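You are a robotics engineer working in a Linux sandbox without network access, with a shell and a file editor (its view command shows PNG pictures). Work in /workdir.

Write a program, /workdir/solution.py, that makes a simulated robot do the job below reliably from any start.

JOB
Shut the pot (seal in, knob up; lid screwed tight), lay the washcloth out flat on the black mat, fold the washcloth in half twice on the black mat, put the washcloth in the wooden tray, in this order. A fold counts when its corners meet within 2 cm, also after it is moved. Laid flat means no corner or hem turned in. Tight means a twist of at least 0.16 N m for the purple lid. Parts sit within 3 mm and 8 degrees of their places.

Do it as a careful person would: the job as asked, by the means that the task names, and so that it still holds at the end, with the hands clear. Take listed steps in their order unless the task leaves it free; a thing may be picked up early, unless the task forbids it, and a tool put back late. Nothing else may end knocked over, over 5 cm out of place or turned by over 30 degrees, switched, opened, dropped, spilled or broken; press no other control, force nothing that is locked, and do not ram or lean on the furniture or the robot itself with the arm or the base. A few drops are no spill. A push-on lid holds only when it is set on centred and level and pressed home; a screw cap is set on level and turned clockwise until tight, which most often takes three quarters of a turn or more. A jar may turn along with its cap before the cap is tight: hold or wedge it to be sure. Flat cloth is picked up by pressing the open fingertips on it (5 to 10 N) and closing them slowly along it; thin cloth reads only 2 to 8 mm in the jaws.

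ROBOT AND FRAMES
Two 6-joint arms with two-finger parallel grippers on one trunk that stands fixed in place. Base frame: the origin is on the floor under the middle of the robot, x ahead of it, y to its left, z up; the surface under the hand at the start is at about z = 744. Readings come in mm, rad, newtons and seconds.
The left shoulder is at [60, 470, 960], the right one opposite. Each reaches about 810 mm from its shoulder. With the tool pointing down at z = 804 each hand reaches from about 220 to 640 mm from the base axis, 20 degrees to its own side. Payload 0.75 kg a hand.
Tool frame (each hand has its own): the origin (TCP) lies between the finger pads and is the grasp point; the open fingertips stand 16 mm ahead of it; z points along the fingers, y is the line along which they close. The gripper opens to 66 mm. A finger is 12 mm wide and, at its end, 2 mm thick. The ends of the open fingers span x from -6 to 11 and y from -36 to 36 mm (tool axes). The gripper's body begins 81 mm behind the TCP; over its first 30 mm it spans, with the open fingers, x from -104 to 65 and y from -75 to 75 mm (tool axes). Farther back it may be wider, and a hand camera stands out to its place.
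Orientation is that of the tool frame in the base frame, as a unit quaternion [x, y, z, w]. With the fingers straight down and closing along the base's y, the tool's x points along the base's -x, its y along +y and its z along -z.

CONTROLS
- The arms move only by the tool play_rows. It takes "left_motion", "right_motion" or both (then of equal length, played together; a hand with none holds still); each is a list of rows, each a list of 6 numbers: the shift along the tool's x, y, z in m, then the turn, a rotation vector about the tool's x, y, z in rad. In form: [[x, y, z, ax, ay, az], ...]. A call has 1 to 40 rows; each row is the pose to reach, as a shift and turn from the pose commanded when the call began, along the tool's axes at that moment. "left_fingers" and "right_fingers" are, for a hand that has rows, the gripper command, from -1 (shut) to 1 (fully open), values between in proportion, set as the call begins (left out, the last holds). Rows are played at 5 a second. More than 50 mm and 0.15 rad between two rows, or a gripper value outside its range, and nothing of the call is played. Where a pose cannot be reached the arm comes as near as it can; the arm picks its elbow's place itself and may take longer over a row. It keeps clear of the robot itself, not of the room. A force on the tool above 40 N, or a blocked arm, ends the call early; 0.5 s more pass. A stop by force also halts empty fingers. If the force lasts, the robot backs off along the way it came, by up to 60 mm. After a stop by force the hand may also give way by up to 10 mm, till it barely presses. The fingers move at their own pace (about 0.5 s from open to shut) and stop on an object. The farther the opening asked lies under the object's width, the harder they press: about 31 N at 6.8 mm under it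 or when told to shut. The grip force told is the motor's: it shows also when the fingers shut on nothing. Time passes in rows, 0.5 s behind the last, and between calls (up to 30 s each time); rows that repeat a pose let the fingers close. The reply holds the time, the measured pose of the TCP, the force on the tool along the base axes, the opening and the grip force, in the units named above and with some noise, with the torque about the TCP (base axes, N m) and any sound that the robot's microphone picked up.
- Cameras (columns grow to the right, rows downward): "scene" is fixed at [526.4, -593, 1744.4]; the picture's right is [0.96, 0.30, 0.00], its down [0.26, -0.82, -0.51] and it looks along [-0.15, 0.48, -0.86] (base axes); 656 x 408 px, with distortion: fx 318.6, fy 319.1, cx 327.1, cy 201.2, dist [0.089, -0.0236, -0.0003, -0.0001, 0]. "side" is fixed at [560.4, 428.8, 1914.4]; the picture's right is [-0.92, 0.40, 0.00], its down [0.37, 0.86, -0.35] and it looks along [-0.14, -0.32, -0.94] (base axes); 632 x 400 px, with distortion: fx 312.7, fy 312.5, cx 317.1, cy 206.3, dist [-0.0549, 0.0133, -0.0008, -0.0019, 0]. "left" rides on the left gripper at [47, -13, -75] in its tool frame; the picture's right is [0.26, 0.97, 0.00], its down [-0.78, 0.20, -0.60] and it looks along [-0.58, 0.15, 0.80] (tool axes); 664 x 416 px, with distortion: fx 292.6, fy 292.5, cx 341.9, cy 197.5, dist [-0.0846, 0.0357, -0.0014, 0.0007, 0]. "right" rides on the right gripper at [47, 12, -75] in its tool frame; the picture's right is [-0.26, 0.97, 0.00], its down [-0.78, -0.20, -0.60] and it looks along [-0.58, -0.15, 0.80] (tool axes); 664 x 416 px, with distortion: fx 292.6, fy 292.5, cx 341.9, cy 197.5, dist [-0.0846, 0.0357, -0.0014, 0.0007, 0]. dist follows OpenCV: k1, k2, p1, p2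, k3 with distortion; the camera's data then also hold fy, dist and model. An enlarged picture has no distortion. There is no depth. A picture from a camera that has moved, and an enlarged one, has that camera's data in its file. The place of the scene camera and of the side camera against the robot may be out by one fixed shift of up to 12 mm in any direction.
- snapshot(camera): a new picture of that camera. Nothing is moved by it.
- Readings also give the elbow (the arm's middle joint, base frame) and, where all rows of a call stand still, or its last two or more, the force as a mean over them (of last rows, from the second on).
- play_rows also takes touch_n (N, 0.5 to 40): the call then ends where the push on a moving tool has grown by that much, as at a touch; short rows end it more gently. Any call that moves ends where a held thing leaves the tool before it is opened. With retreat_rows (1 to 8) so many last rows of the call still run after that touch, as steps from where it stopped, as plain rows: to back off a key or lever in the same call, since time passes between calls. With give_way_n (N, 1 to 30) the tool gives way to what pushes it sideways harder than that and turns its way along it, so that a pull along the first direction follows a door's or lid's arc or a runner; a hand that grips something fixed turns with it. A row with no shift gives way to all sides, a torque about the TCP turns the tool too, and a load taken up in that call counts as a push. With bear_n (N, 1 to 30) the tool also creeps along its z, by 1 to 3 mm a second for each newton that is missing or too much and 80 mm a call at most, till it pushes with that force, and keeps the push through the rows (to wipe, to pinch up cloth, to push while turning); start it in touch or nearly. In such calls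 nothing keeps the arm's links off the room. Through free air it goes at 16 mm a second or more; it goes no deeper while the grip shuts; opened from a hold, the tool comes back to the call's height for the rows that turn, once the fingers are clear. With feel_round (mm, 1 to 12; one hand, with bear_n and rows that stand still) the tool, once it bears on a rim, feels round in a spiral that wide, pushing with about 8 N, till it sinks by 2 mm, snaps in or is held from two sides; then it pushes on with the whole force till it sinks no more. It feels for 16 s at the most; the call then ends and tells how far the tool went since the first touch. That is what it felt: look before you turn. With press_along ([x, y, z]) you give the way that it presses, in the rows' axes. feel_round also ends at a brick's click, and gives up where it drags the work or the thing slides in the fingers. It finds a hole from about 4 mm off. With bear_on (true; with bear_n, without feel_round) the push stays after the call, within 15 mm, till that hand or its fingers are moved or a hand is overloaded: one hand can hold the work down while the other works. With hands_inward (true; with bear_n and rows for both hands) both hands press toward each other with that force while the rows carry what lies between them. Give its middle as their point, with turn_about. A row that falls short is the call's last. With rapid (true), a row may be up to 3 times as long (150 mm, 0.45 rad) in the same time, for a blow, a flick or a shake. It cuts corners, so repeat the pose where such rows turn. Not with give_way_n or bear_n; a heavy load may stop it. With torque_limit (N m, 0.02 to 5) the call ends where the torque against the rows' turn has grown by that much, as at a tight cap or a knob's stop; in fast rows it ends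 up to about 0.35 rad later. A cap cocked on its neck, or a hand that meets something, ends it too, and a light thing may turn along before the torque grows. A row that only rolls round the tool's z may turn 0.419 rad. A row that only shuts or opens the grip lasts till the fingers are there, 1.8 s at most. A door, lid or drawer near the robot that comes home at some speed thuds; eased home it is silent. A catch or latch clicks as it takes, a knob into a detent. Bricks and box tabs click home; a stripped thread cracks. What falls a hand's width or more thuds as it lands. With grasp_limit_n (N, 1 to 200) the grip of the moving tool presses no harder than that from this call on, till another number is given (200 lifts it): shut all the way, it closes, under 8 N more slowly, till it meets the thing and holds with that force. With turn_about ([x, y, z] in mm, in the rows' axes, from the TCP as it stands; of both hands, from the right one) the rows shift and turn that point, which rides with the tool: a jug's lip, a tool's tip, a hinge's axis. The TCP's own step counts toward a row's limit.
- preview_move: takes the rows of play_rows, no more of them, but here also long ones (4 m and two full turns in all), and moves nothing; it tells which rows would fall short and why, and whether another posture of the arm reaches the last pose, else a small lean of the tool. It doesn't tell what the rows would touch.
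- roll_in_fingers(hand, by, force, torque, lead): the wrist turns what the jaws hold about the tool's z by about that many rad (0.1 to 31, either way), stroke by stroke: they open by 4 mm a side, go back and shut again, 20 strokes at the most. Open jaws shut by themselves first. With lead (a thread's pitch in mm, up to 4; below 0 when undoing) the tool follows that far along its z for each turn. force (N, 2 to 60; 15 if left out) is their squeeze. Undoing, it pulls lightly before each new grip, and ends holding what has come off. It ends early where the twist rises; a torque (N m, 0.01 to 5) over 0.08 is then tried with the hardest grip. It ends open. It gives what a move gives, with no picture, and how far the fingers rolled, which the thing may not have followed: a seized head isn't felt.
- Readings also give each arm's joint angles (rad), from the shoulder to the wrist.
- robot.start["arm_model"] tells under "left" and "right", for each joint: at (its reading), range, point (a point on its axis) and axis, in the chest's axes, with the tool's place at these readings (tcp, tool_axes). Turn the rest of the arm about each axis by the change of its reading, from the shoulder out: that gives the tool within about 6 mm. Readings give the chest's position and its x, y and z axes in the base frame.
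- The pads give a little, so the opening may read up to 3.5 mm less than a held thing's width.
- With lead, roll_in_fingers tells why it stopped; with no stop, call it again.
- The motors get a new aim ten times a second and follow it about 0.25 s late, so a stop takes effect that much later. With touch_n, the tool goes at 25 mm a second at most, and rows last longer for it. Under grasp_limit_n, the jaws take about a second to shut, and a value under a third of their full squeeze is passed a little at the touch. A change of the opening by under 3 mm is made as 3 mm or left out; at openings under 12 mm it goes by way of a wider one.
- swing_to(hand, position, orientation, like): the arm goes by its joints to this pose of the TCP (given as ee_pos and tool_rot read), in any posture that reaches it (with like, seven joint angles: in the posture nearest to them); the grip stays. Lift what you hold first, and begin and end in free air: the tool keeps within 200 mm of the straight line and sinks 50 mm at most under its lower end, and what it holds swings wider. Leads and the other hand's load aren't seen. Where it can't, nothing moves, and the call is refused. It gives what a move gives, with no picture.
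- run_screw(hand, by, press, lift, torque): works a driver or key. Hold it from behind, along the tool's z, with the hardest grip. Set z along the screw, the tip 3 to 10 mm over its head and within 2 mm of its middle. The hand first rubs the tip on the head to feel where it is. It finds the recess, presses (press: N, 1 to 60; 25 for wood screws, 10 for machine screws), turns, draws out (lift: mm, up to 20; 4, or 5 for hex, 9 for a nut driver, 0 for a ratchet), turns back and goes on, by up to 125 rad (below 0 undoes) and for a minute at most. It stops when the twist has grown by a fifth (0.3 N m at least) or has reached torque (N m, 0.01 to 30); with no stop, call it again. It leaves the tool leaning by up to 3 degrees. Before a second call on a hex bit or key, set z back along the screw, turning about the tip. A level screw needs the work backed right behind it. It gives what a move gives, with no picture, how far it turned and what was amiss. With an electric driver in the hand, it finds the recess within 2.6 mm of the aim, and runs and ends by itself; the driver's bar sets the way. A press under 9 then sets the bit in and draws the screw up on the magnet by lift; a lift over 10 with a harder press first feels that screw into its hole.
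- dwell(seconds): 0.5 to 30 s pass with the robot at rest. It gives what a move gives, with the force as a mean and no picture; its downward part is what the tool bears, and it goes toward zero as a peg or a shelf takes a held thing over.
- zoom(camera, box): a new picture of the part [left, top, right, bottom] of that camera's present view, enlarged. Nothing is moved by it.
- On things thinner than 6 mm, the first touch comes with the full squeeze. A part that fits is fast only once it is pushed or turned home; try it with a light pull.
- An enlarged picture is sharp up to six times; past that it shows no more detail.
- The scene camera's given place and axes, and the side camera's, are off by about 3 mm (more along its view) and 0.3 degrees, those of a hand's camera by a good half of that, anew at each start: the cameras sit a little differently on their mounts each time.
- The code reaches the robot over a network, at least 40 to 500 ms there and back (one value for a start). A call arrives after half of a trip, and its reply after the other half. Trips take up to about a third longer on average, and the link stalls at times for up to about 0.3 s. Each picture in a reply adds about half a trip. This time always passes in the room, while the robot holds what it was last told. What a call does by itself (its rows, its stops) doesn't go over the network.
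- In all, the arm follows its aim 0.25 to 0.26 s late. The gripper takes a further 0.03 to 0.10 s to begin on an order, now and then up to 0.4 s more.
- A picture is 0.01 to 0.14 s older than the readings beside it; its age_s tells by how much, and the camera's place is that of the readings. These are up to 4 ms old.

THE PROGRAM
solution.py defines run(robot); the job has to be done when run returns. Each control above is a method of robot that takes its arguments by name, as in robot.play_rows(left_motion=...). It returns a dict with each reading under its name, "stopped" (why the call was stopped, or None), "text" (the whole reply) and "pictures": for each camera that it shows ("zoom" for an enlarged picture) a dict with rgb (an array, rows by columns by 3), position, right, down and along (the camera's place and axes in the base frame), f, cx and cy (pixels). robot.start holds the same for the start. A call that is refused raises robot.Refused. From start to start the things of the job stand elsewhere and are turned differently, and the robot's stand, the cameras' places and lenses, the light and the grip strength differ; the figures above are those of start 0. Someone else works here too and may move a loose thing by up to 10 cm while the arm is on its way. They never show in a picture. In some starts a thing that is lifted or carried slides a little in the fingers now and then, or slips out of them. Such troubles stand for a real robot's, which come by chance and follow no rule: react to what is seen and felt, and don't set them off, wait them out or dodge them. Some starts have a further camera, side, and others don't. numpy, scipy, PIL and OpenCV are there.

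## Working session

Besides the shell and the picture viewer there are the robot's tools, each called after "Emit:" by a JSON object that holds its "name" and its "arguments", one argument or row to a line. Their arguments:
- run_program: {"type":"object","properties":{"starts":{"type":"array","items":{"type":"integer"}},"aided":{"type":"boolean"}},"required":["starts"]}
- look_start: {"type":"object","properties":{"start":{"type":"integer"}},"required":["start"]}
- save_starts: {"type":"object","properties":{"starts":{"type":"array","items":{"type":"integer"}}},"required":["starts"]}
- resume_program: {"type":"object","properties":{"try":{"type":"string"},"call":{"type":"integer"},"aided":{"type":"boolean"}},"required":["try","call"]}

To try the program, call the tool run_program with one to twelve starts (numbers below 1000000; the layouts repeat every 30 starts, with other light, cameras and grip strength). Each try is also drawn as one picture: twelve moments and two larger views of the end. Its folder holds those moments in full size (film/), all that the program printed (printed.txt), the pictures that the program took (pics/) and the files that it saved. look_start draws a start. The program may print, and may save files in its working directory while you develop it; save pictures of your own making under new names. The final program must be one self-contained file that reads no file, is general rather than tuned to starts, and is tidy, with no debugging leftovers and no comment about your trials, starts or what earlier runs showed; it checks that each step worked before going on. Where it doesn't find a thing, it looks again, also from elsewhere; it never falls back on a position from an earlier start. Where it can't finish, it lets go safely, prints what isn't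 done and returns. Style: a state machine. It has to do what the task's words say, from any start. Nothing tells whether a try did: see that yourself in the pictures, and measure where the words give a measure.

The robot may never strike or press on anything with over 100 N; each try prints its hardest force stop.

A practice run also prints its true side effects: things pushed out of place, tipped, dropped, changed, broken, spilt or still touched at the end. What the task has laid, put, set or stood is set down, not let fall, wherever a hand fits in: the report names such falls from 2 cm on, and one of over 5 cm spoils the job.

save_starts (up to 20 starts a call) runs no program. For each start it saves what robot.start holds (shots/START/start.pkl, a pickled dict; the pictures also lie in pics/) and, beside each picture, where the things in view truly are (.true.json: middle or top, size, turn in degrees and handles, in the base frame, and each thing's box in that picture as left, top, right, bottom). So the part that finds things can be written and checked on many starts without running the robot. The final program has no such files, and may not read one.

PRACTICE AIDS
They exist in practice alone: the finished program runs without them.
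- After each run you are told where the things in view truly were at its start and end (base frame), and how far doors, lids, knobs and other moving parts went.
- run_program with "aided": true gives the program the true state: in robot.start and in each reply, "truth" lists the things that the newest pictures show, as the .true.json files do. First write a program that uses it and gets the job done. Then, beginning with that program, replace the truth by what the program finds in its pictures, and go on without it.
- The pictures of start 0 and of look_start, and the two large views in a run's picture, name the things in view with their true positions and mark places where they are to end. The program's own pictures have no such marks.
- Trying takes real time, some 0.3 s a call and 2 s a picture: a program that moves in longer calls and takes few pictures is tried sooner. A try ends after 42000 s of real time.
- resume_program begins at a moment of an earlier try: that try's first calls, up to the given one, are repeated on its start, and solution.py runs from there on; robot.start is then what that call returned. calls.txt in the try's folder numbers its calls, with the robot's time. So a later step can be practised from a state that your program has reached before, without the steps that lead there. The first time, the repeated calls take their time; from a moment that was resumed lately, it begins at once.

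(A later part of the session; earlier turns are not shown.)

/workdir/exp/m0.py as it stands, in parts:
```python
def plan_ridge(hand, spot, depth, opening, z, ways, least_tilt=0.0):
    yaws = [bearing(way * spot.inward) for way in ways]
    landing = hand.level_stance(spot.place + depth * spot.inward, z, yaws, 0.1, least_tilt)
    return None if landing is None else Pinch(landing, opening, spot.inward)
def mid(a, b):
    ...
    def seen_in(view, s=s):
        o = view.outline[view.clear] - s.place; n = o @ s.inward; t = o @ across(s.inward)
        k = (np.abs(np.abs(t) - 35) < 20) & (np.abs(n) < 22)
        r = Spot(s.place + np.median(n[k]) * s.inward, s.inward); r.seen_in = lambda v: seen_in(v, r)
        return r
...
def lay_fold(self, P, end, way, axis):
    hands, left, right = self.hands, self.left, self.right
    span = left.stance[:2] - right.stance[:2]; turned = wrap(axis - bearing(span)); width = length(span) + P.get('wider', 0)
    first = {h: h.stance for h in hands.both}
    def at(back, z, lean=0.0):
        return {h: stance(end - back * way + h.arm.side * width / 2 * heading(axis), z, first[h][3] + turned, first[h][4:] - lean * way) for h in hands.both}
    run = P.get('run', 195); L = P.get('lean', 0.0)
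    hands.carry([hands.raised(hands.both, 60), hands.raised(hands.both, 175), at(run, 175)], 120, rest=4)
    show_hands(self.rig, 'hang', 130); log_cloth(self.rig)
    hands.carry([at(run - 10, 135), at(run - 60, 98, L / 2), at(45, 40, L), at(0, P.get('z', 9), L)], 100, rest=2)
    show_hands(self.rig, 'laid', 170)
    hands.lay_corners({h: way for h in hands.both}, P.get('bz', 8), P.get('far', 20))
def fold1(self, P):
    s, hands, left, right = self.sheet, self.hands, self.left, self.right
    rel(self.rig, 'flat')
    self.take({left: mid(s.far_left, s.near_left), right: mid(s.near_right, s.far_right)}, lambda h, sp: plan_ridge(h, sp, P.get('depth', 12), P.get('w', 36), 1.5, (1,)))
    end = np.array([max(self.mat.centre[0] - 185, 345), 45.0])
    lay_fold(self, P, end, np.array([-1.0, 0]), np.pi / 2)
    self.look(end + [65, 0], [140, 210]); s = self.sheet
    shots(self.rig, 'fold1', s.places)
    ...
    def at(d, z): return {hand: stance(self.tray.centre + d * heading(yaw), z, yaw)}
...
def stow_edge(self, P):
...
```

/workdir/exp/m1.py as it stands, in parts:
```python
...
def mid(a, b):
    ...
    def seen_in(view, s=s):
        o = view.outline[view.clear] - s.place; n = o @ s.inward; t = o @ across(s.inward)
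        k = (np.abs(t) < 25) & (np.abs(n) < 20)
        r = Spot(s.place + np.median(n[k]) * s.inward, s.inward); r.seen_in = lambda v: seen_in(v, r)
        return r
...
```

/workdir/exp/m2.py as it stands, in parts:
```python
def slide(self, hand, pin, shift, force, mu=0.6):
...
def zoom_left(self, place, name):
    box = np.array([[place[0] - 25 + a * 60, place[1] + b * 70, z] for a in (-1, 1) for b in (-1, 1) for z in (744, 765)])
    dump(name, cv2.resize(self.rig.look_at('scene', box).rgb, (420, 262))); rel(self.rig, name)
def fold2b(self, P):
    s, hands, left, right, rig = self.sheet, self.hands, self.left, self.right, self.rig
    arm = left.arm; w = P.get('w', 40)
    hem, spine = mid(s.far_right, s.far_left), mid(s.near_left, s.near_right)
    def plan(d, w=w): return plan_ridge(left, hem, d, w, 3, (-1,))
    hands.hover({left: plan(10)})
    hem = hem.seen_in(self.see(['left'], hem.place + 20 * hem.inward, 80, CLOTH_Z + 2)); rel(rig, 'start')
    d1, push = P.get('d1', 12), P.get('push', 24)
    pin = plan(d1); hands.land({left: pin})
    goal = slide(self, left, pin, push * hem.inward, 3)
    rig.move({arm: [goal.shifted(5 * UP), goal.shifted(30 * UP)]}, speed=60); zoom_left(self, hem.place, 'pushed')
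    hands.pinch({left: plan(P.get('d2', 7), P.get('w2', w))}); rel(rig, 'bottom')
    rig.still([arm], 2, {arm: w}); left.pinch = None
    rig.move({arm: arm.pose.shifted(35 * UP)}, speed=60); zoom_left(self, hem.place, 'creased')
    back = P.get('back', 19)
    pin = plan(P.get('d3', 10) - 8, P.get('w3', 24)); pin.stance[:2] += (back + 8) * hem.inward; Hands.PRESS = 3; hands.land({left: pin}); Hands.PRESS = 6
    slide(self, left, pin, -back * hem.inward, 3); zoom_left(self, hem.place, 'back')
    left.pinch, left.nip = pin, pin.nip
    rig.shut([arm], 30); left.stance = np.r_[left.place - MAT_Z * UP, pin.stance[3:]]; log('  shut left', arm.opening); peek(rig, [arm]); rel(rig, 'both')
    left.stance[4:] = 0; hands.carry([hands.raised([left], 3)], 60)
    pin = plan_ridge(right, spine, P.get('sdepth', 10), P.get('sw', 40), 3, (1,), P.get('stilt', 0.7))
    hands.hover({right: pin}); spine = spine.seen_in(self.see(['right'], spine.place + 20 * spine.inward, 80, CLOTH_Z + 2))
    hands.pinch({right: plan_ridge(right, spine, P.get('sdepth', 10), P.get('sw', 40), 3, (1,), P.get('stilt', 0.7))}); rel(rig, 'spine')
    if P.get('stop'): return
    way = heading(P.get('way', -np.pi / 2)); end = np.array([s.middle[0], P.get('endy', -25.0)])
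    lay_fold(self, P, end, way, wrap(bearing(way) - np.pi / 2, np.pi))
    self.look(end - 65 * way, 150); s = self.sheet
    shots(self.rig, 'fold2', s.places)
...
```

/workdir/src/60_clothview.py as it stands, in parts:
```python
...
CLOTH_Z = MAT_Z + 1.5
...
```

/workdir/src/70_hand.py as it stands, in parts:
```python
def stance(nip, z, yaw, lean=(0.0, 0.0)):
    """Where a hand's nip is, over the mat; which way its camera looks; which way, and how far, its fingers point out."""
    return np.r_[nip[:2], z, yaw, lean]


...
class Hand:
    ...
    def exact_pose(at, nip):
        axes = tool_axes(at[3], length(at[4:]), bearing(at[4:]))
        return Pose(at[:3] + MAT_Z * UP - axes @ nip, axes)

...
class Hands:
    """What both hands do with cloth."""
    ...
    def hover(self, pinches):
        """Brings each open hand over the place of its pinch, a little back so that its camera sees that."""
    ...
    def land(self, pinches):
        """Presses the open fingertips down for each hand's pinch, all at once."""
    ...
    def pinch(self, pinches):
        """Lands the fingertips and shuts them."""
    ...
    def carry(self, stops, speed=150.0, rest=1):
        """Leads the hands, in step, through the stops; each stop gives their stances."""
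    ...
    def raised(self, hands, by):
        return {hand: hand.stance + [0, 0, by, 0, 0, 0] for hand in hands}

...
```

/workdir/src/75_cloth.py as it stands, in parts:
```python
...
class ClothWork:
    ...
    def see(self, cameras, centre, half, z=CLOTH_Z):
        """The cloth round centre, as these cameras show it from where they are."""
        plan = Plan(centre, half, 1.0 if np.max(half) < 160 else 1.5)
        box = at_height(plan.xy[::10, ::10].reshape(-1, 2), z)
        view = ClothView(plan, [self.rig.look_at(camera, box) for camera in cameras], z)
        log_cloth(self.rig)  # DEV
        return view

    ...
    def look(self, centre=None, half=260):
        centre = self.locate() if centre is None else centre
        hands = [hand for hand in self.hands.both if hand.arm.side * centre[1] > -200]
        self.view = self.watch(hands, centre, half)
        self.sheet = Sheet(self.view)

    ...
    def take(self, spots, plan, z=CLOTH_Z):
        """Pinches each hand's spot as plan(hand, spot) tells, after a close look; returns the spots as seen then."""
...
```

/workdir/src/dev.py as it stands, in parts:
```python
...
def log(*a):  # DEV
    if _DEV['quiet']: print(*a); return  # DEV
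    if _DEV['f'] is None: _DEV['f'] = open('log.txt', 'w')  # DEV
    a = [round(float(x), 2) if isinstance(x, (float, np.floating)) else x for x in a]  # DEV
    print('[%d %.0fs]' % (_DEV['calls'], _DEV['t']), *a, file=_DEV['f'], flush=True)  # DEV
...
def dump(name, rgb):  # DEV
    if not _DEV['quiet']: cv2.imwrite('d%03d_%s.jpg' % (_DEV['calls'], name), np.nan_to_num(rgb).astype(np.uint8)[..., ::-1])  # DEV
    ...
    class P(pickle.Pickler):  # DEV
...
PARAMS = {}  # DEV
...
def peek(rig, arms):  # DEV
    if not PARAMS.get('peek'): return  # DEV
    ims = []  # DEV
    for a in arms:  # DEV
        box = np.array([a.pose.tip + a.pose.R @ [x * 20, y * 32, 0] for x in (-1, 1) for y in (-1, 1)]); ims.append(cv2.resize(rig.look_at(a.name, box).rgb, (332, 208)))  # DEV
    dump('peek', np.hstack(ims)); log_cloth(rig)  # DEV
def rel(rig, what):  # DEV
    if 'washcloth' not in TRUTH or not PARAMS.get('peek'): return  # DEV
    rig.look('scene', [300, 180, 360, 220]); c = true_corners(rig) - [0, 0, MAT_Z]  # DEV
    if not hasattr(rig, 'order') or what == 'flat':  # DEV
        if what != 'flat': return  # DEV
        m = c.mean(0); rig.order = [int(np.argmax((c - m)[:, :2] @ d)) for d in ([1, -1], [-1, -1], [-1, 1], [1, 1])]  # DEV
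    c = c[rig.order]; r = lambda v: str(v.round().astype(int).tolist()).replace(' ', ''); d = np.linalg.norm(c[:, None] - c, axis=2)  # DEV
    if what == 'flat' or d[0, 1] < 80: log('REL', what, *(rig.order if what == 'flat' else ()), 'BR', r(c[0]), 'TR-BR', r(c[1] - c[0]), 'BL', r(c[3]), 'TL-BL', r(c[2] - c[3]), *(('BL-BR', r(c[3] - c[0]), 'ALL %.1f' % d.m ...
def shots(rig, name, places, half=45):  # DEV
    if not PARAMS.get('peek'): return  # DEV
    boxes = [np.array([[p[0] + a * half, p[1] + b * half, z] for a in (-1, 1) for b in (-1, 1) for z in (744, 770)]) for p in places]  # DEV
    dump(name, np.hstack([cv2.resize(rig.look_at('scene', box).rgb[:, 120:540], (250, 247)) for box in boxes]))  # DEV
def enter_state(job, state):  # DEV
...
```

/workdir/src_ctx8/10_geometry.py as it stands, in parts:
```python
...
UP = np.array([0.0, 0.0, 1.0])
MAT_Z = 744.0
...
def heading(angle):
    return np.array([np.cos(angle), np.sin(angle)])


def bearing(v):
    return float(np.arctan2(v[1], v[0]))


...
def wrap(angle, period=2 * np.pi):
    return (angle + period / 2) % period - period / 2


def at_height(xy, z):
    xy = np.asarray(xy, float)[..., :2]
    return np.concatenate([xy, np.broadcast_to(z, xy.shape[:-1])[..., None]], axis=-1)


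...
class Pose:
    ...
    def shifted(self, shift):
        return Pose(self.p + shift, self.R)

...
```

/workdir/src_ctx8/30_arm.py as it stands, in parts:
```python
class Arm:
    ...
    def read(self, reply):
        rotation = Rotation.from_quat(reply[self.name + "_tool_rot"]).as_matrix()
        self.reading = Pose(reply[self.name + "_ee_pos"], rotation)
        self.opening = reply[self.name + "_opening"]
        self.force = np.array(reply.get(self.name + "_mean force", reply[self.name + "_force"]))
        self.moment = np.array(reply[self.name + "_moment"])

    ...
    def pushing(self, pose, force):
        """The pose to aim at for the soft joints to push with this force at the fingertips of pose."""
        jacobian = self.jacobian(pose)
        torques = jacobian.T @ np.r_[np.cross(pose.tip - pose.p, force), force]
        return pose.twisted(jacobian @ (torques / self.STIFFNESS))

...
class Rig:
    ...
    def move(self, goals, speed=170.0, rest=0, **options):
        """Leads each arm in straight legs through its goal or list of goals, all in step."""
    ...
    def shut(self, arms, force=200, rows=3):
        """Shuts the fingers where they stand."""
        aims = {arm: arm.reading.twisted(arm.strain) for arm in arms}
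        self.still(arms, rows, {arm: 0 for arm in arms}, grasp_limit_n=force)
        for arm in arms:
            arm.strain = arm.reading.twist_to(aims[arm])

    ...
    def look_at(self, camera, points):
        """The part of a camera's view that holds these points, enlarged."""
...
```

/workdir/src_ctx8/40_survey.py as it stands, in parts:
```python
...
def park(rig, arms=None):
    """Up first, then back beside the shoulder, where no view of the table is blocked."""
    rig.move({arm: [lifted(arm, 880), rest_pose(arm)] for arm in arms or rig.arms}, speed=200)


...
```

Emit:
{"name": "resume_program", "arguments": {
  "try": "068_start12",
  "call": 156,
  "aided": true
}}

```text
start 12: the program ran to its end; ended at 301 s after 29 calls; force stops 0; side effects: washcloth is still touched; picture: runs/086_start12/film.png
truly, at the start (base frame, mm): body butter pot middle [391.0, 278.0, 766.0], turned 90.0 degrees; white seal middle [386.0, 436.0, 746.0], turned -82.0 degrees; purple lid middle [470.0, 508.0, 750.0], turned -61.0 degrees; washcloth middle [575.0, 326.0, 755.0], its own corners [[622.0, 331.0, 745.0], [620.0, 248.0, 741.0], [535.0, 310.0, 741.0], [547.0, 486.0, 742.0]], 36% lying open; black mat top [540.0, 0.0, 744.0], turned -90.0 degrees; cloth tray top [584.0, -380.0, 746.0], turned -85.0 degrees
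truly, at the end (base frame, mm): body butter pot middle [391.0, 278.0, 766.0], turned 90.0 degrees; white seal middle [386.0, 436.0, 746.0], turned -82.0 degrees; purple lid middle [470.0, 508.0, 750.0], turned -61.0 degrees; washcloth middle [443.0, 42.0, 749.0], its own corners [[538.0, -54.0, 748.0], [506.0, -70.0, 752.0], [506.0, 157.0, 745.0], [513.0, 150.0, 745.0]], 45% lying open; black mat top [540.0, 0.0, 744.0], turned -90.0 degrees; cloth tray top [584.0, -380.0, 746.0], turned -85.0 degrees; wooden tray middle [584.0, -380.0, 754.0], turned -85.0 degrees
  return _methods._mean(a, axis=axis, dtype=dtype,
  ret = ret.dtype.type(ret / rcount)
EXC
```

```bash
cd /workdir && ./v 08[56] 0.5; grep 'told\|checkpoint' runs/08[56]*/log.txt | cut -c1-250
```

```text
== runs/085_start12/
[156 264s] VAR 0 {'f2': {'w2': 48, 'sdepth': 8, 'w3': 38, 'd3': 6, 'back': 22, 'stilt': 0.6}}
[159 268s] REL start BR [479,-103,9] TR-BR [-1,4,-2] BL [482,188,1] TL-BL [-2,3,0]
[162 274s] slid [-22.    3.9  -0.4] [ 8.5 -6.8  2.6]
[165 276s] REL pushed BR [480,-95,7] TR-BR [-2,-4,0] BL [480,185,3] TL-BL [0,6,-2]
[168 286s]   shut left 2.9 moved [-1.3 -1.  -0.3] roll -11.24 [-3.2  3.5  8.4]
[170 286s] REL bottom BR [489,-83,5] TR-BR [-1,-2,0] BL [487,173,3] TL-BL [3,3,-2]
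[174 290s] REL creased BR [489,-84,5] TR-BR [-1,-1,-1] BL [487,173,3] TL-BL [3,3,-2]
[177 296s] slid [20.3 -2.8  0.3] [-8.5  6.7  5.3]
[179 296s] REL back BR [489,-97,6] TR-BR [0,9,-1] BL [487,174,2] TL-BL [3,2,-1]
[180 303s]   shut left 6.7
[182 303s] REL both BR [505,-77,6] TR-BR [-13,-2,-3] BL [499,167,1] TL-BL [-9,10,0]
  File "solution.py", line 244, in dev_run
  File "solution.py", line 2309, in experiment
  File "solution.py", line 2300, in fold2b
  File "solution.py", line 1568, in pinch
  File "solution.py", line 1555, in land
== runs/086_start12/
[156 264s] VAR 1 {'f2': {'w2': 60, 'sdepth': 5, 'w3': 40, 'd3': 6, 'push': 26, 'back': 26, 'stilt': 0.6}}
[159 268s] REL start BR [479,-103,9] TR-BR [-1,4,-2] BL [482,188,1] TL-BL [-2,3,0]
[162 275s] slid [-23.4   4.1  -0.5] [ 8.4 -6.5  2.5]
[165 276s] REL pushed BR [480,-93,6] TR-BR [-2,-5,2] BL [480,184,3] TL-BL [0,8,-2]
[168 283s]   shut left 7.7 moved [-1.5  0.2 -0.4] roll -11.24 [ 2.9 -3.1 11.6]
[170 283s] REL bottom BR [498,-65,7] TR-BR [-1,6,-1] BL [492,164,3] TL-BL [4,1,-2]
[174 286s] REL creased BR [498,-67,6] TR-BR [-1,8,0] BL [492,164,3] TL-BL [4,1,-2]
[177 293s] slid [28.2  0.5 -0. ] [-4.   2.8  3.2]
[179 293s] REL back BR [506,-75,5] TR-BR [-7,12,-1] BL [492,169,1] TL-BL [4,-4,0]
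[180 296s]   shut left 3.6
[182 296s] REL both BR [529,-45,4] TR-BR [-32,-17,4] BL [504,158,1] TL-BL [-7,7,0]
  File "solution.py", line 244, in dev_run
  File "solution.py", line 2309, in experiment
  File "solution.py", line 2300, in fold2b
  File "solution.py", line 1568, in pinch
  File "solution.py", line 1555, in land
```

View /workdir/viz/a.png

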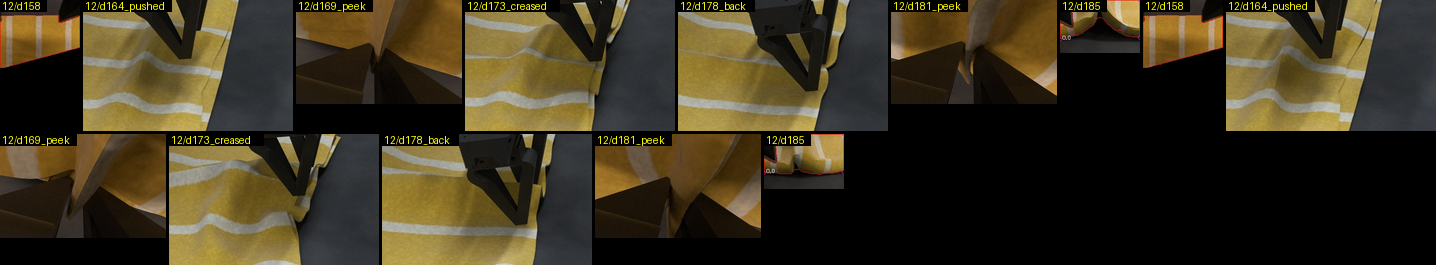

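```bash
cd /workdir && python3 - <<'E'
s=open('exp/m0.py').read()
s=s.replace("k = (np.abs(t) < 25) & (np.abs(n) < 20)","k = (np.abs(np.abs(t) - 35) < 20) & (np.abs(n) < 22)")
open('exp/m0.py','w').write(s)
E
echo "['087', dict(f2=dict(w2=44, sdepth=10, w3=36, d3=6, back=20, stilt=0.6)), dict(f2=dict(w2=40, d2=9, sdepth=10, w3=30, d3=5, push=24, back=19, stilt=0.6))]" > queue.txt; ./mk 'queue=1,peek=1,checkpoints=1' exp/m0.py exp/m2.py
```

```text
(no output)
```

Emit:
{"name": "resume_program", "arguments": {
  "try": "068_start12",
  "call": 156,
  "aided": true
}}

```text
start 12: the program ran to its end; ended at 336 s after 52 calls; force stops 0; side effects: none; picture: runs/087_start12/film.png
truly, at the start (base frame, mm): body butter pot middle [391.0, 278.0, 766.0], turned 90.0 degrees; white seal middle [386.0, 436.0, 746.0], turned -82.0 degrees; purple lid middle [470.0, 508.0, 750.0], turned -61.0 degrees; washcloth middle [575.0, 326.0, 755.0], its own corners [[622.0, 331.0, 745.0], [620.0, 248.0, 741.0], [535.0, 310.0, 741.0], [547.0, 486.0, 742.0]], 36% lying open; black mat top [540.0, 0.0, 744.0], turned -90.0 degrees; cloth tray top [584.0, -380.0, 746.0], turned -85.0 degrees
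truly, at the end (base frame, mm): body butter pot middle [391.0, 278.0, 766.0], turned 90.0 degrees; white seal middle [386.0, 436.0, 746.0], turned -82.0 degrees; purple lid middle [470.0, 508.0, 750.0], turned -61.0 degrees; washcloth middle [380.0, 43.0, 753.0], its own corners [[497.0, 80.0, 745.0], [353.0, 90.0, 750.0], [363.0, 130.0, 745.0], [490.0, 84.0, 746.0]], 35% lying open; black mat top [540.0, 0.0, 744.0], turned -90.0 degrees; cloth tray top [584.0, -380.0, 746.0], turned -85.0 degrees
```

Emit:
{"name": "resume_program", "arguments": {
  "try": "068_start12",
  "call": 156,
  "aided": true
}}

```text
start 12: the program ran to its end; ended at 333 s after 52 calls; force stops 0; side effects: none; picture: runs/088_start12/film.png
truly, at the start (base frame, mm): body butter pot middle [391.0, 278.0, 766.0], turned 90.0 degrees; white seal middle [386.0, 436.0, 746.0], turned -82.0 degrees; purple lid middle [470.0, 508.0, 750.0], turned -61.0 degrees; washcloth middle [575.0, 326.0, 755.0], its own corners [[622.0, 331.0, 745.0], [620.0, 248.0, 741.0], [535.0, 310.0, 741.0], [547.0, 486.0, 742.0]], 36% lying open; black mat top [540.0, 0.0, 744.0], turned -90.0 degrees; cloth tray top [584.0, -380.0, 746.0], turned -85.0 degrees
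truly, at the end (base frame, mm): body butter pot middle [391.0, 278.0, 766.0], turned 90.0 degrees; white seal middle [386.0, 436.0, 746.0], turned -82.0 degrees; purple lid middle [470.0, 508.0, 750.0], turned -61.0 degrees; washcloth middle [373.0, 36.0, 751.0], its own corners [[493.0, 82.0, 745.0], [322.0, 118.0, 746.0], [306.0, 112.0, 742.0], [474.0, 85.0, 747.0]], 35% lying open; black mat top [540.0, 0.0, 744.0], turned -90.0 degrees; cloth tray top [584.0, -380.0, 746.0], turned -85.0 degrees
```

```bash
cd /workdir && ./v 08[78] 0.5 '[gd2]' | grep -v 'REL \(start\|opened\|pushed\|creased\)'; grep 'told\|checkpoint' runs/08[78]*/log.txt | cut -c1-250
```

```text
== runs/087_start12/
[156 264s] VAR 0 {'f2': {'w2': 44, 'sdepth': 10, 'w3': 36, 'd3': 6, 'back': 20, 'stilt': 0.6}}
[162 274s] slid [-21.8   4.   -0.5] [ 8.5 -6.6  2.7]
[168 286s]   shut left 2.4 moved [-2.7 -2.2 -0.4] roll -11.12 [ 1.2 -1.6 10.5]
[170 286s] REL bottom BR [488,-84,6] TR-BR [-2,-2,0] BL [490,170,3] TL-BL [2,2,-2]
[177 296s] slid [22.  -0.1  0.1] [-8.   7.2  3.6]
[179 296s] REL back BR [491,-93,6] TR-BR [-3,5,-2] BL [490,171,2] TL-BL [2,1,-1]
[180 298s]   shut left 1.9
[182 298s] REL both BR [507,-80,3] TR-BR [-22,-7,5] BL [490,171,3] TL-BL [2,1,-2]
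[188 314s]   shut right 2.9 moved [ 3.8 -2.6 -0.3] roll 32.41 [-0.8 -4.6 10.2]
[190 314s] REL spine BR [504,-80,6] TR-BR [-21,-9,2] BL [485,174,3] TL-BL [2,2,-2]
[203 333s] sheet [390.6  40.7] sides [215.  158.6 154.  136.2] fill 1.067 gaps [ 6.6 13.3  3.9  1. ] shown 1.0 turn -6.39 scores [0.2, 0.0, 0.0, -0.0]
== runs/088_start12/
[156 264s] VAR 1 {'f2': {'w2': 40, 'd2': 9, 'sdepth': 10, 'w3': 30, 'd3': 5, 'push': 24, 'back': 19, 'stilt': 0.6}}
[162 274s] slid [-20.9   5.4  -0.5] [ 8.6 -6.4  3. ]
[168 283s]   shut left 2.2 moved [-1.5 -1.6 -0.3] roll -11.45 [ 2.6 -2.9 10. ]
[170 283s] REL bottom BR [488,-84,6] TR-BR [-1,-2,0] BL [488,173,3] TL-BL [2,2,-2]
[177 292s] slid [19.2 -1.4  0.1] [-8.2  7.1  4.4]
[179 292s] REL back BR [490,-94,6] TR-BR [-2,7,-2] BL [487,175,2] TL-BL [3,0,-1]
[180 299s]   shut left 2.6
[182 299s] REL both BR [503,-82,7] TR-BR [-16,-5,-2] BL [488,174,2] TL-BL [2,1,-1]
[188 311s]   shut right 2.2 moved [ 0.5  0.5 -0.3] roll 32.4 [1.6 2.1 9.5]
[190 311s] REL spine BR [497,-82,11] TR-BR [-16,-4,-2] BL [478,172,1] TL-BL [-4,8,0]
[203 330s] sheet [375.4  62.8] sides [215.9  67.9 232.1 134.7] fill 1.328 gaps [2.7 5.2 1.6 0.7] shown 1.0 turn -11.47 scores [-0.1, 0.0, 0.0, -0.1]
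runs/087_start12/log.txt:[208 336s] checkpoint 208_stow
runs/088_start12/log.txt:[208 333s] checkpoint 208_stow
```

View /workdir/viz/a.png

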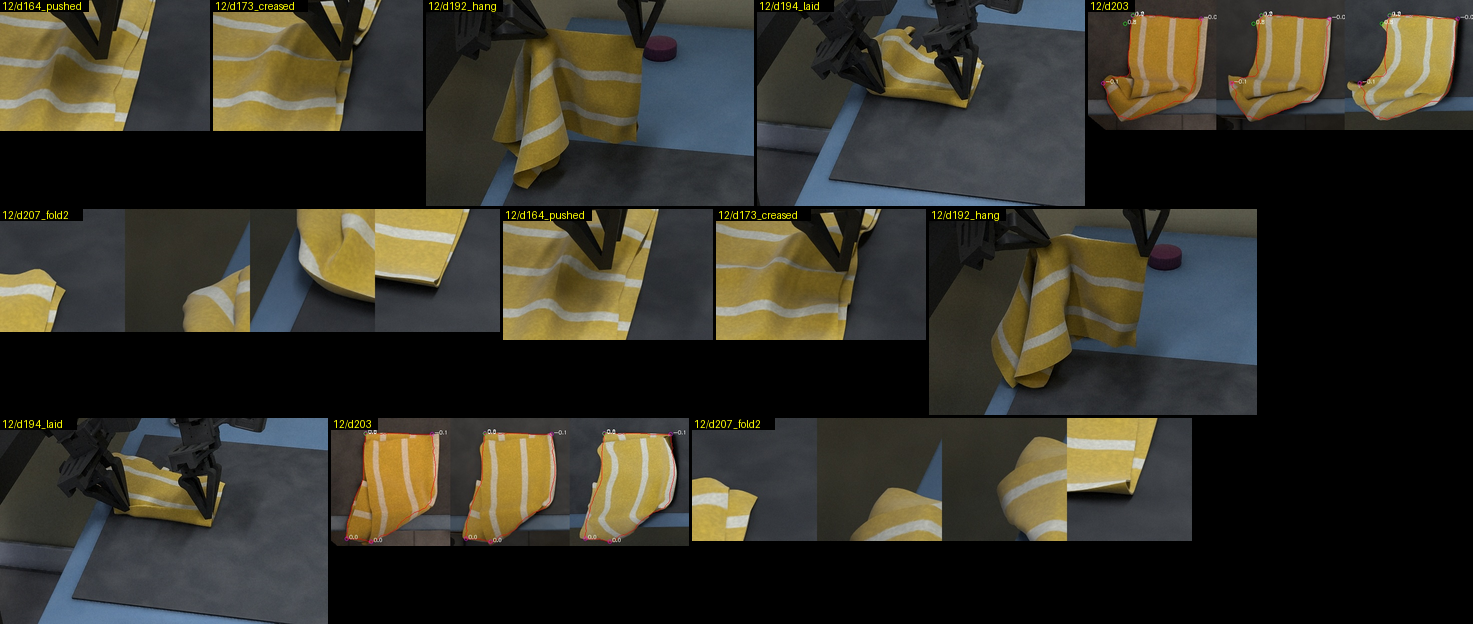

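```bash
cd /workdir
python3 - <<'E'
s=open('exp/m2.py').read()
head=s[:s.index('def fold2b')].replace("place[0] - 25 + a * 60","place[0] + 25 + a * 60")
open('exp/m3.py','w').write(head+'''def fold1b(self, P):
    s, hands, left, right = self.sheet, self.hands, self.left, self.right
    rel(self.rig, 'flat')
    self.take({left: mid(s.far_left, s.near_left), right: mid(s.near_right, s.far_right)}, lambda h, sp: plan_ridge(h, sp, P.get('depth', 12), P.get('w', 36), 1.5, (1,)))
    end = np.array([max(self.mat.centre[0] - 195, 345) + 140, 48.0])
    lay_fold(self, P, end, np.array([1.0, 0]), np.pi / 2)
    self.look(end - [65, 0], [140, 210]); s = self.sheet
    shots(self.rig, 'fold1', s.places)
def wedge(self, P):
    s, hands, left, right, rig = self.sheet, self.hands, self.left, self.right, self.rig
    arm = right.arm; w = P.get('w', 40); park(rig, [rig.left])
    hem, spine = mid(s.near_left, s.near_right), mid(s.far_right, s.far_left)
    def plan(d): 
        pin = plan_ridge(right, hem, 10, w, P.get('lz', 1.0), (1,), P.get('tilt', 0.35)); pin.stance[:2] += (d - 10) * hem.inward; return pin
    hands.hover({right: plan(0)})
    hem = hem.seen_in(self.see(['right'], hem.place + 20 * hem.inward, 80, CLOTH_Z + 1)); rel(rig, 'start')
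    def close(name):
        box = np.array([at_height(hem.place + [10 + a * 30, b * 40], z) for a in (-1, 1) for b in (-1, 1) for z in (744, 752)])
        dump(name, rig.look_at('right', box).rgb); dump(name, cv2.resize(rig.look_at('scene', box).rgb, (420, 262)))
    pin = plan(-P.get('s0', 7)); Hands.PRESS = 3; hands.land({right: pin}); Hands.PRESS = 6; right.nip = pin.nip
    log('slid landed', pin.stance, right.place - MAT_Z * UP - pin.stance[:3], arm.force); close('landed')
    if P.get('push', 10): goal = slide(self, right, pin, P.get('push', 10) * hem.inward, 3)
    else: goal = right.exact_pose(pin.stance, pin.nip)
    rig.move({arm: [arm.pushing(goal, -6 * UP)]}, speed=30, rest=1, touching=True); log('slid pressed', right.place - MAT_Z * UP - pin.stance[:3], arm.force); close('slid')
    right.pinch = pin
    rig.shut([arm], 30); right.stance = np.r_[right.place - MAT_Z * UP, pin.stance[3:]]; log('  shut right', arm.opening); peek(rig, [arm]); rel(rig, 'both')
    if P.get('stop'): return
    up = right.stance + [0, 0, 4, 0, 0, 0]; up[4:] = P.get('back', 0.65) * heading(up[3]); hands.carry([{right: up}], 60); rel(rig, 'leaned')
    def splan(): return plan_ridge(left, spine, P.get('sdepth', 10), P.get('sw', 40), 3, (-1,))
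    hands.hover({left: splan()}); spine = spine.seen_in(self.see(['left'], spine.place + 20 * spine.inward, 80, CLOTH_Z + 2))
    hands.pinch({left: splan()}); rel(rig, 'spine')
    way = heading(P.get('way', -np.pi / 2)); end = np.array([s.middle[0], P.get('endy', -25.0)])
    lay_fold(self, P, end, way, wrap(bearing(way) - np.pi / 2, np.pi))
    self.look(end - 65 * way, 150); s = self.sheet
    shots(self.rig, 'fold2', s.places)
def experiment(job):
    self = job.cloth
    if 'f1' in PARAMS: fold1b(self, PARAMS['f1']); enter_state(job, 'fold_twice')
    if 'f2' in PARAMS: wedge(self, PARAMS['f2']); enter_state(job, 'stow')
    if 'se' in PARAMS: stow_edge(self, PARAMS['se'])
''')
E
echo "['089', dict(f1=dict(run=170), f2=dict())]" > queue.txt; ./mk 'queue=1,peek=1,checkpoints=1' exp/m0.py exp/m3.py
```

```text
(no output)
```

Emit:
{"name": "resume_program", "arguments": {
  "try": "050_start12",
  "call": 129,
  "aided": true
}}

```text
start 12: the program ran to its end; ended at 329 s after 71 calls; force stops 0; side effects: none; picture: runs/089_start12/film.png
truly, at the start (base frame, mm): body butter pot middle [391.0, 278.0, 766.0], turned 90.0 degrees; white seal middle [386.0, 436.0, 746.0], turned -82.0 degrees; purple lid middle [470.0, 508.0, 750.0], turned -61.0 degrees; washcloth middle [575.0, 326.0, 755.0], its own corners [[622.0, 331.0, 745.0], [620.0, 248.0, 741.0], [535.0, 310.0, 741.0], [547.0, 486.0, 742.0]], 36% lying open; black mat top [540.0, 0.0, 744.0], turned -90.0 degrees; cloth tray top [584.0, -380.0, 746.0], turned -85.0 degrees
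truly, at the end (base frame, mm): body butter pot middle [391.0, 278.0, 766.0], turned 90.0 degrees; white seal middle [386.0, 436.0, 746.0], turned -82.0 degrees; purple lid middle [470.0, 508.0, 750.0], turned -61.0 degrees; washcloth middle [477.0, 49.0, 752.0], its own corners [[563.0, 118.0, 745.0], [369.0, 86.0, 749.0], [358.0, 92.0, 751.0], [497.0, 141.0, 745.0]], 39% lying open; black mat top [540.0, 0.0, 744.0], turned -90.0 degrees; cloth tray top [584.0, -380.0, 746.0], turned -85.0 degrees
```

```bash
cd /workdir && ./v 089 0.5 | grep -v 'REL \(opened\)'; grep 'told\|checkpoint' runs/089*/log.txt | cut -c1-250
```

```text
== runs/089_start12/
[129 229s] VAR 0 {'f1': {'run': 170}, 'f2': {}}
[130 229s] REL flat 0 1 2 3 BR [643,-179,6] TR-BR [-293,12,-5] BL [653,112,1] TL-BL [-293,12,6]
[136 243s]   shut left 2.4 moved [0.8 0.2 0.8] roll 2.78 [-1.4  1.2  9.7]
[136 243s]   shut right 2.6 moved [0.3 0.8 1.3] roll 0.31 [-0.1 -0.2 12.1]
[143 254s] REL held BR [355,-101,1] TR-BR [-2,4,0] BL [379,183,12] TL-BL [-24,11,7]
[147 259s] REL brushed BR [355,-101,1] TR-BR [3,1,3] BL [377,183,12] TL-BL [-23,8,9]
[151 263s] sheet [426.6  48.4] sides [143.  297.7 147.3 296.2] fill 1.010 gaps [4.3 6.1 1.8 1.4] shown 1.0 turn 1.36 scores [0.7, -0.0, 1.0, 1.0]
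[160 272s] REL start BR [355,-101,1] TR-BR [3,1,3] BL [377,183,12] TL-BL [-23,8,9]
[162 276s] slid landed [338.7  47.1   1.    0.    0.3   0. ] [-0.5 -0.6 -0.1] [1.6 3.5 8.6]
[165 278s] slid [3.4 2.6 0.4] [-6.7 -8.1  5.5]
[166 280s] slid [5.4 3.4 0.2] [-7.2 -6.2  7.1]
[167 281s] slid [14.3 -2.6  0.1] [-0.7  7.6  1.9]
[168 283s] slid pressed [19.1 -6.6 -0. ] [1.9 1.2 8.5]
[171 290s]   shut right 5.8
[173 290s] REL both BR [353,-99,1] TR-BR [2,8,2] BL [368,175,4] TL-BL [-26,0,0]
[175 292s] REL leaned BR [354,-99,1] TR-BR [1,11,2] BL [364,178,10] TL-BL [-24,-11,-6]
[180 306s]   shut left 8.2 moved [-2.8 -2.1 -0.4] roll -14.12 [ 2.3 -3.   7.3]
[182 306s] REL spine BR [361,-100,1] TR-BR [3,12,3] BL [368,179,10] TL-BL [-24,-11,-7]
[195 325s] sheet [453.8  45. ] sides [235.1 139.5 153.8 169.5] fill 1.119 gaps [7.6 2.4 2.3 6.6] shown 1.0 turn 4.62 scores [0.0, 0.8, 0.0, 0.0]
[156 266s] checkpoint 156_fold_twice
[200 329s] checkpoint 200_stow
```

View /workdir/viz/a.png

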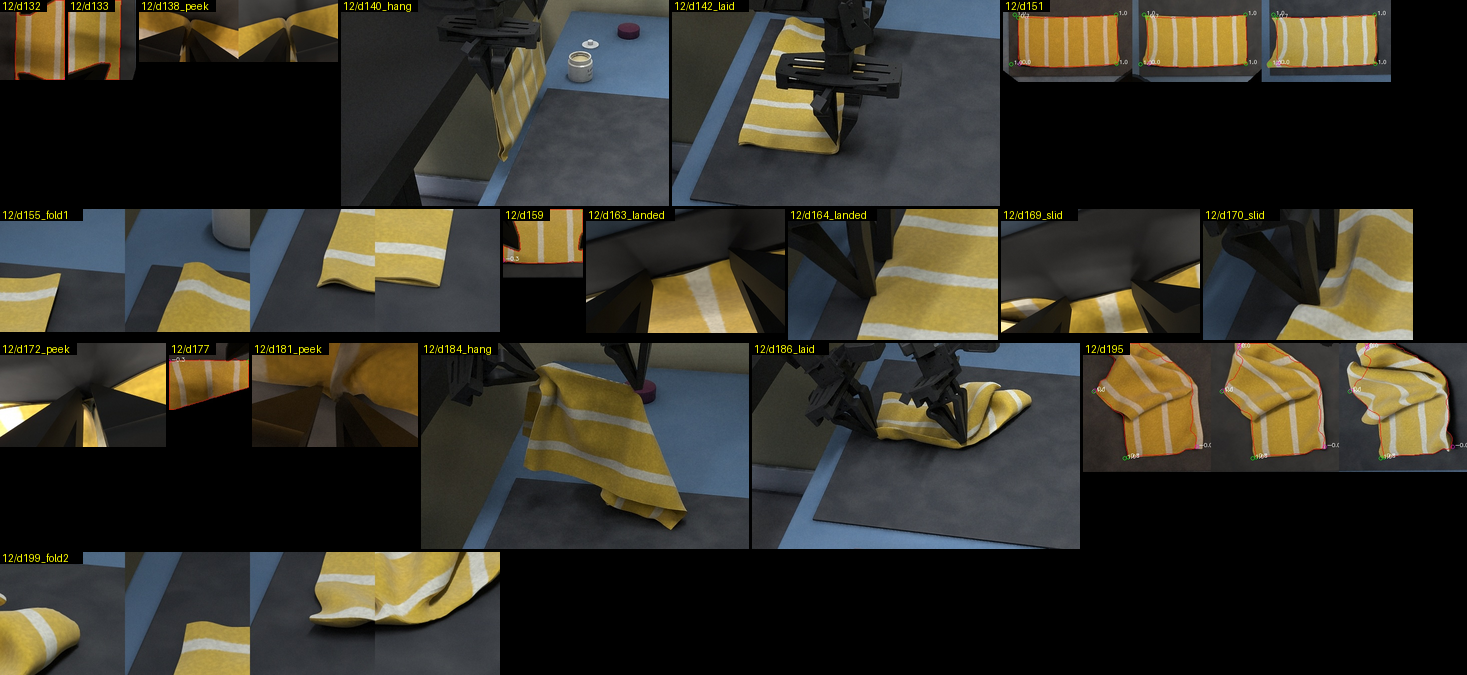

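```bash
cd /workdir
python3 - <<'E'
s=open('exp/m2.py').read()
head=s[:s.index('def fold2b')]
open('exp/m4.py','w').write(head+'''def side_shot(self, name):
    a, b = self.left.place, self.right.place
    box = np.array([p + [dx, 0, dz] for p in (a, b) for dx in (-30, 30) for dz in (20, -160)])
    dump(name, cv2.resize(self.rig.look_at('scene', box).rgb[:, 130:534], (350, 360))); rel(self.rig, name)
def fold2c(self, P):
    s, hands, left, right, rig = self.sheet, self.hands, self.left, self.right, self.rig
    arm = left.arm; w = P.get('w', 40)
    hem, spine = mid(s.far_right, s.far_left), mid(s.near_left, s.near_right)
    def plan(d, w=w): return plan_ridge(left, hem, d, w, 3, (-1,))
    def splan(): return plan_ridge(right, spine, P.get('sdepth', 10), P.get('sw', 40), 3, (1,), P.get('stilt', 0.55))
    hands.hover({left: plan(10)})
    hem = hem.seen_in(self.see(['left'], hem.place + 20 * hem.inward, 80, CLOTH_Z + 2)); rel(rig, 'start')
    pin = plan(P.get('d1', 12)); hands.land({left: pin})
    goal = slide(self, left, pin, P.get('push', 22) * hem.inward, 3)
    rig.move({arm: [goal.shifted(5 * UP), goal.shifted(30 * UP)]}, speed=60); zoom_left(self, hem.place, 'pushed')
    hands.pinch({left: plan(P.get('d2', 4), P.get('w2', 36))}); zoom_left(self, hem.place, 'bottom')
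    hands.hover({right: splan()}); spine = spine.seen_in(self.see(['right'], spine.place + 20 * spine.inward, 80, CLOTH_Z + 2))
    hands.pinch({right: splan()}); zoom_left(self, hem.place - [60, 0], 'spine')
    hands.carry([hands.raised(hands.both, 60), hands.raised(hands.both, 175)], 120, rest=3); side_shot(self, 'hang')
    L, R = left.stance.copy(), right.stance.copy(); d = L[0] - R[0]
    for name, dx, dz in P.get('moves', ()):
        a = np.arcsin(dz / d); r = R + [d * (1 - np.cos(a)) + dx, 0, dz, 0, 0, 0]; r[4] -= a * 0.0
        hands.carry([{left: L, right: r}], 100, rest=3); side_shot(self, name)
    way = heading(P.get('way', -np.pi / 2)); end = np.array([s.middle[0], P.get('endy', -25.0)])
    lay_fold(self, dict(P, lifted=1), end, way, wrap(bearing(way) - np.pi / 2, np.pi))
    self.look(end - 65 * way, 150); s = self.sheet
    shots(self.rig, 'fold2', s.places)
def experiment(job):
    self = job.cloth
    if 'f1' in PARAMS: fold1(self, PARAMS['f1']); enter_state(job, 'fold_twice')
    if 'f2' in PARAMS: fold2c(self, PARAMS['f2']); enter_state(job, 'stow')
    if 'se' in PARAMS: stow_edge(self, PARAMS['se'])
''')
s=open('exp/m0.py').read()
s=s.replace("hands.carry([hands.raised(hands.both, 60), hands.raised(hands.both, 175), at(run, 175)], 120, rest=4)","hands.carry(([] if P.get('lifted') else [hands.raised(hands.both, 60), hands.raised(hands.both, 175)]) + [at(run, 175)], 120, rest=4)")
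open('exp/m0.py','w').write(s)
E
echo "['090', dict(f2=dict(moves=[('closer', 15, 0), ('back', 0, 0), ('tilt', 0, 95), ('level', 0, 0)]))]" > queue.txt; ./mk 'queue=1,peek=1,checkpoints=1' exp/m0.py exp/m4.py
```

```text
(no output)
```

Emit:
{"name": "resume_program", "arguments": {
  "try": "068_start12",
  "call": 156,
  "aided": true
}}

```text
start 12: the program ran to its end; ended at 293 s after 18 calls; force stops 0; side effects: washcloth is still touched; picture: runs/090_start12/film.png
truly, at the start (base frame, mm): body butter pot middle [391.0, 278.0, 766.0], turned 90.0 degrees; white seal middle [386.0, 436.0, 746.0], turned -82.0 degrees; purple lid middle [470.0, 508.0, 750.0], turned -61.0 degrees; washcloth middle [575.0, 326.0, 755.0], its own corners [[622.0, 331.0, 745.0], [620.0, 248.0, 741.0], [535.0, 310.0, 741.0], [547.0, 486.0, 742.0]], 36% lying open; black mat top [540.0, 0.0, 744.0], turned -90.0 degrees; cloth tray top [584.0, -380.0, 746.0], turned -85.0 degrees
truly, at the end (base frame, mm): body butter pot middle [391.0, 278.0, 766.0], turned 90.0 degrees; white seal middle [386.0, 436.0, 746.0], turned -82.0 degrees; purple lid middle [470.0, 508.0, 750.0], turned -61.0 degrees; washcloth middle [424.0, 38.0, 747.0], its own corners [[498.0, -92.0, 750.0], [497.0, -94.0, 749.0], [497.0, 171.0, 745.0], [494.0, 169.0, 747.0]], 48% lying open; black mat top [540.0, 0.0, 744.0], turned -90.0 degrees; cloth tray top [584.0, -380.0, 746.0], turned -85.0 degrees; wooden tray middle [584.0, -380.0, 754.0], turned -85.0 degrees
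EXC
```

```bash
cd /workdir && ./v 090 0.8 '[gdmerktl]' | grep -v 'REL \(opened\)'; grep 'told\|checkpoint' runs/090*/log.txt | cut -c1-250
```

```text
== runs/090_start12/
[156 264s] VAR 0 {'f2': {'moves': [('closer', 15, 0), ('back', 0, 0), ('tilt', 0, 95), ('level', 0, 0)]}}
[159 268s] REL start BR [479,-103,9] TR-BR [-1,4,-2] BL [482,188,1] TL-BL [-2,3,0]
[162 274s] slid [-18.7   4.6  -0.3] [ 8.7 -6.8  2.6]
[165 276s] REL pushed BR [479,-96,7] TR-BR [-1,-3,0] BL [480,186,3] TL-BL [0,5,-2]
[168 286s]   shut left 2.6 moved [-2.2 -1.3 -0.3] roll -10.98 [-1.4  1.5 10.1]
[171 286s] REL bottom BR [489,-84,6] TR-BR [-1,-2,-1] BL [485,177,3] TL-BL [3,2,-2]
  File "solution.py", line 244, in dev_run
  File "solution.py", line 2308, in experiment
  File "solution.py", line 2295, in fold2c
  File "solution.py", line 1568, in pinch
  File "solution.py", line 1564, in land
[174 292s]    told: {'right hand out of reach, approached as far as the arm can': 'row 3 (row 3: the arm would meet the other arm; short by 18.0 mm and 0.035 rad)'}
```

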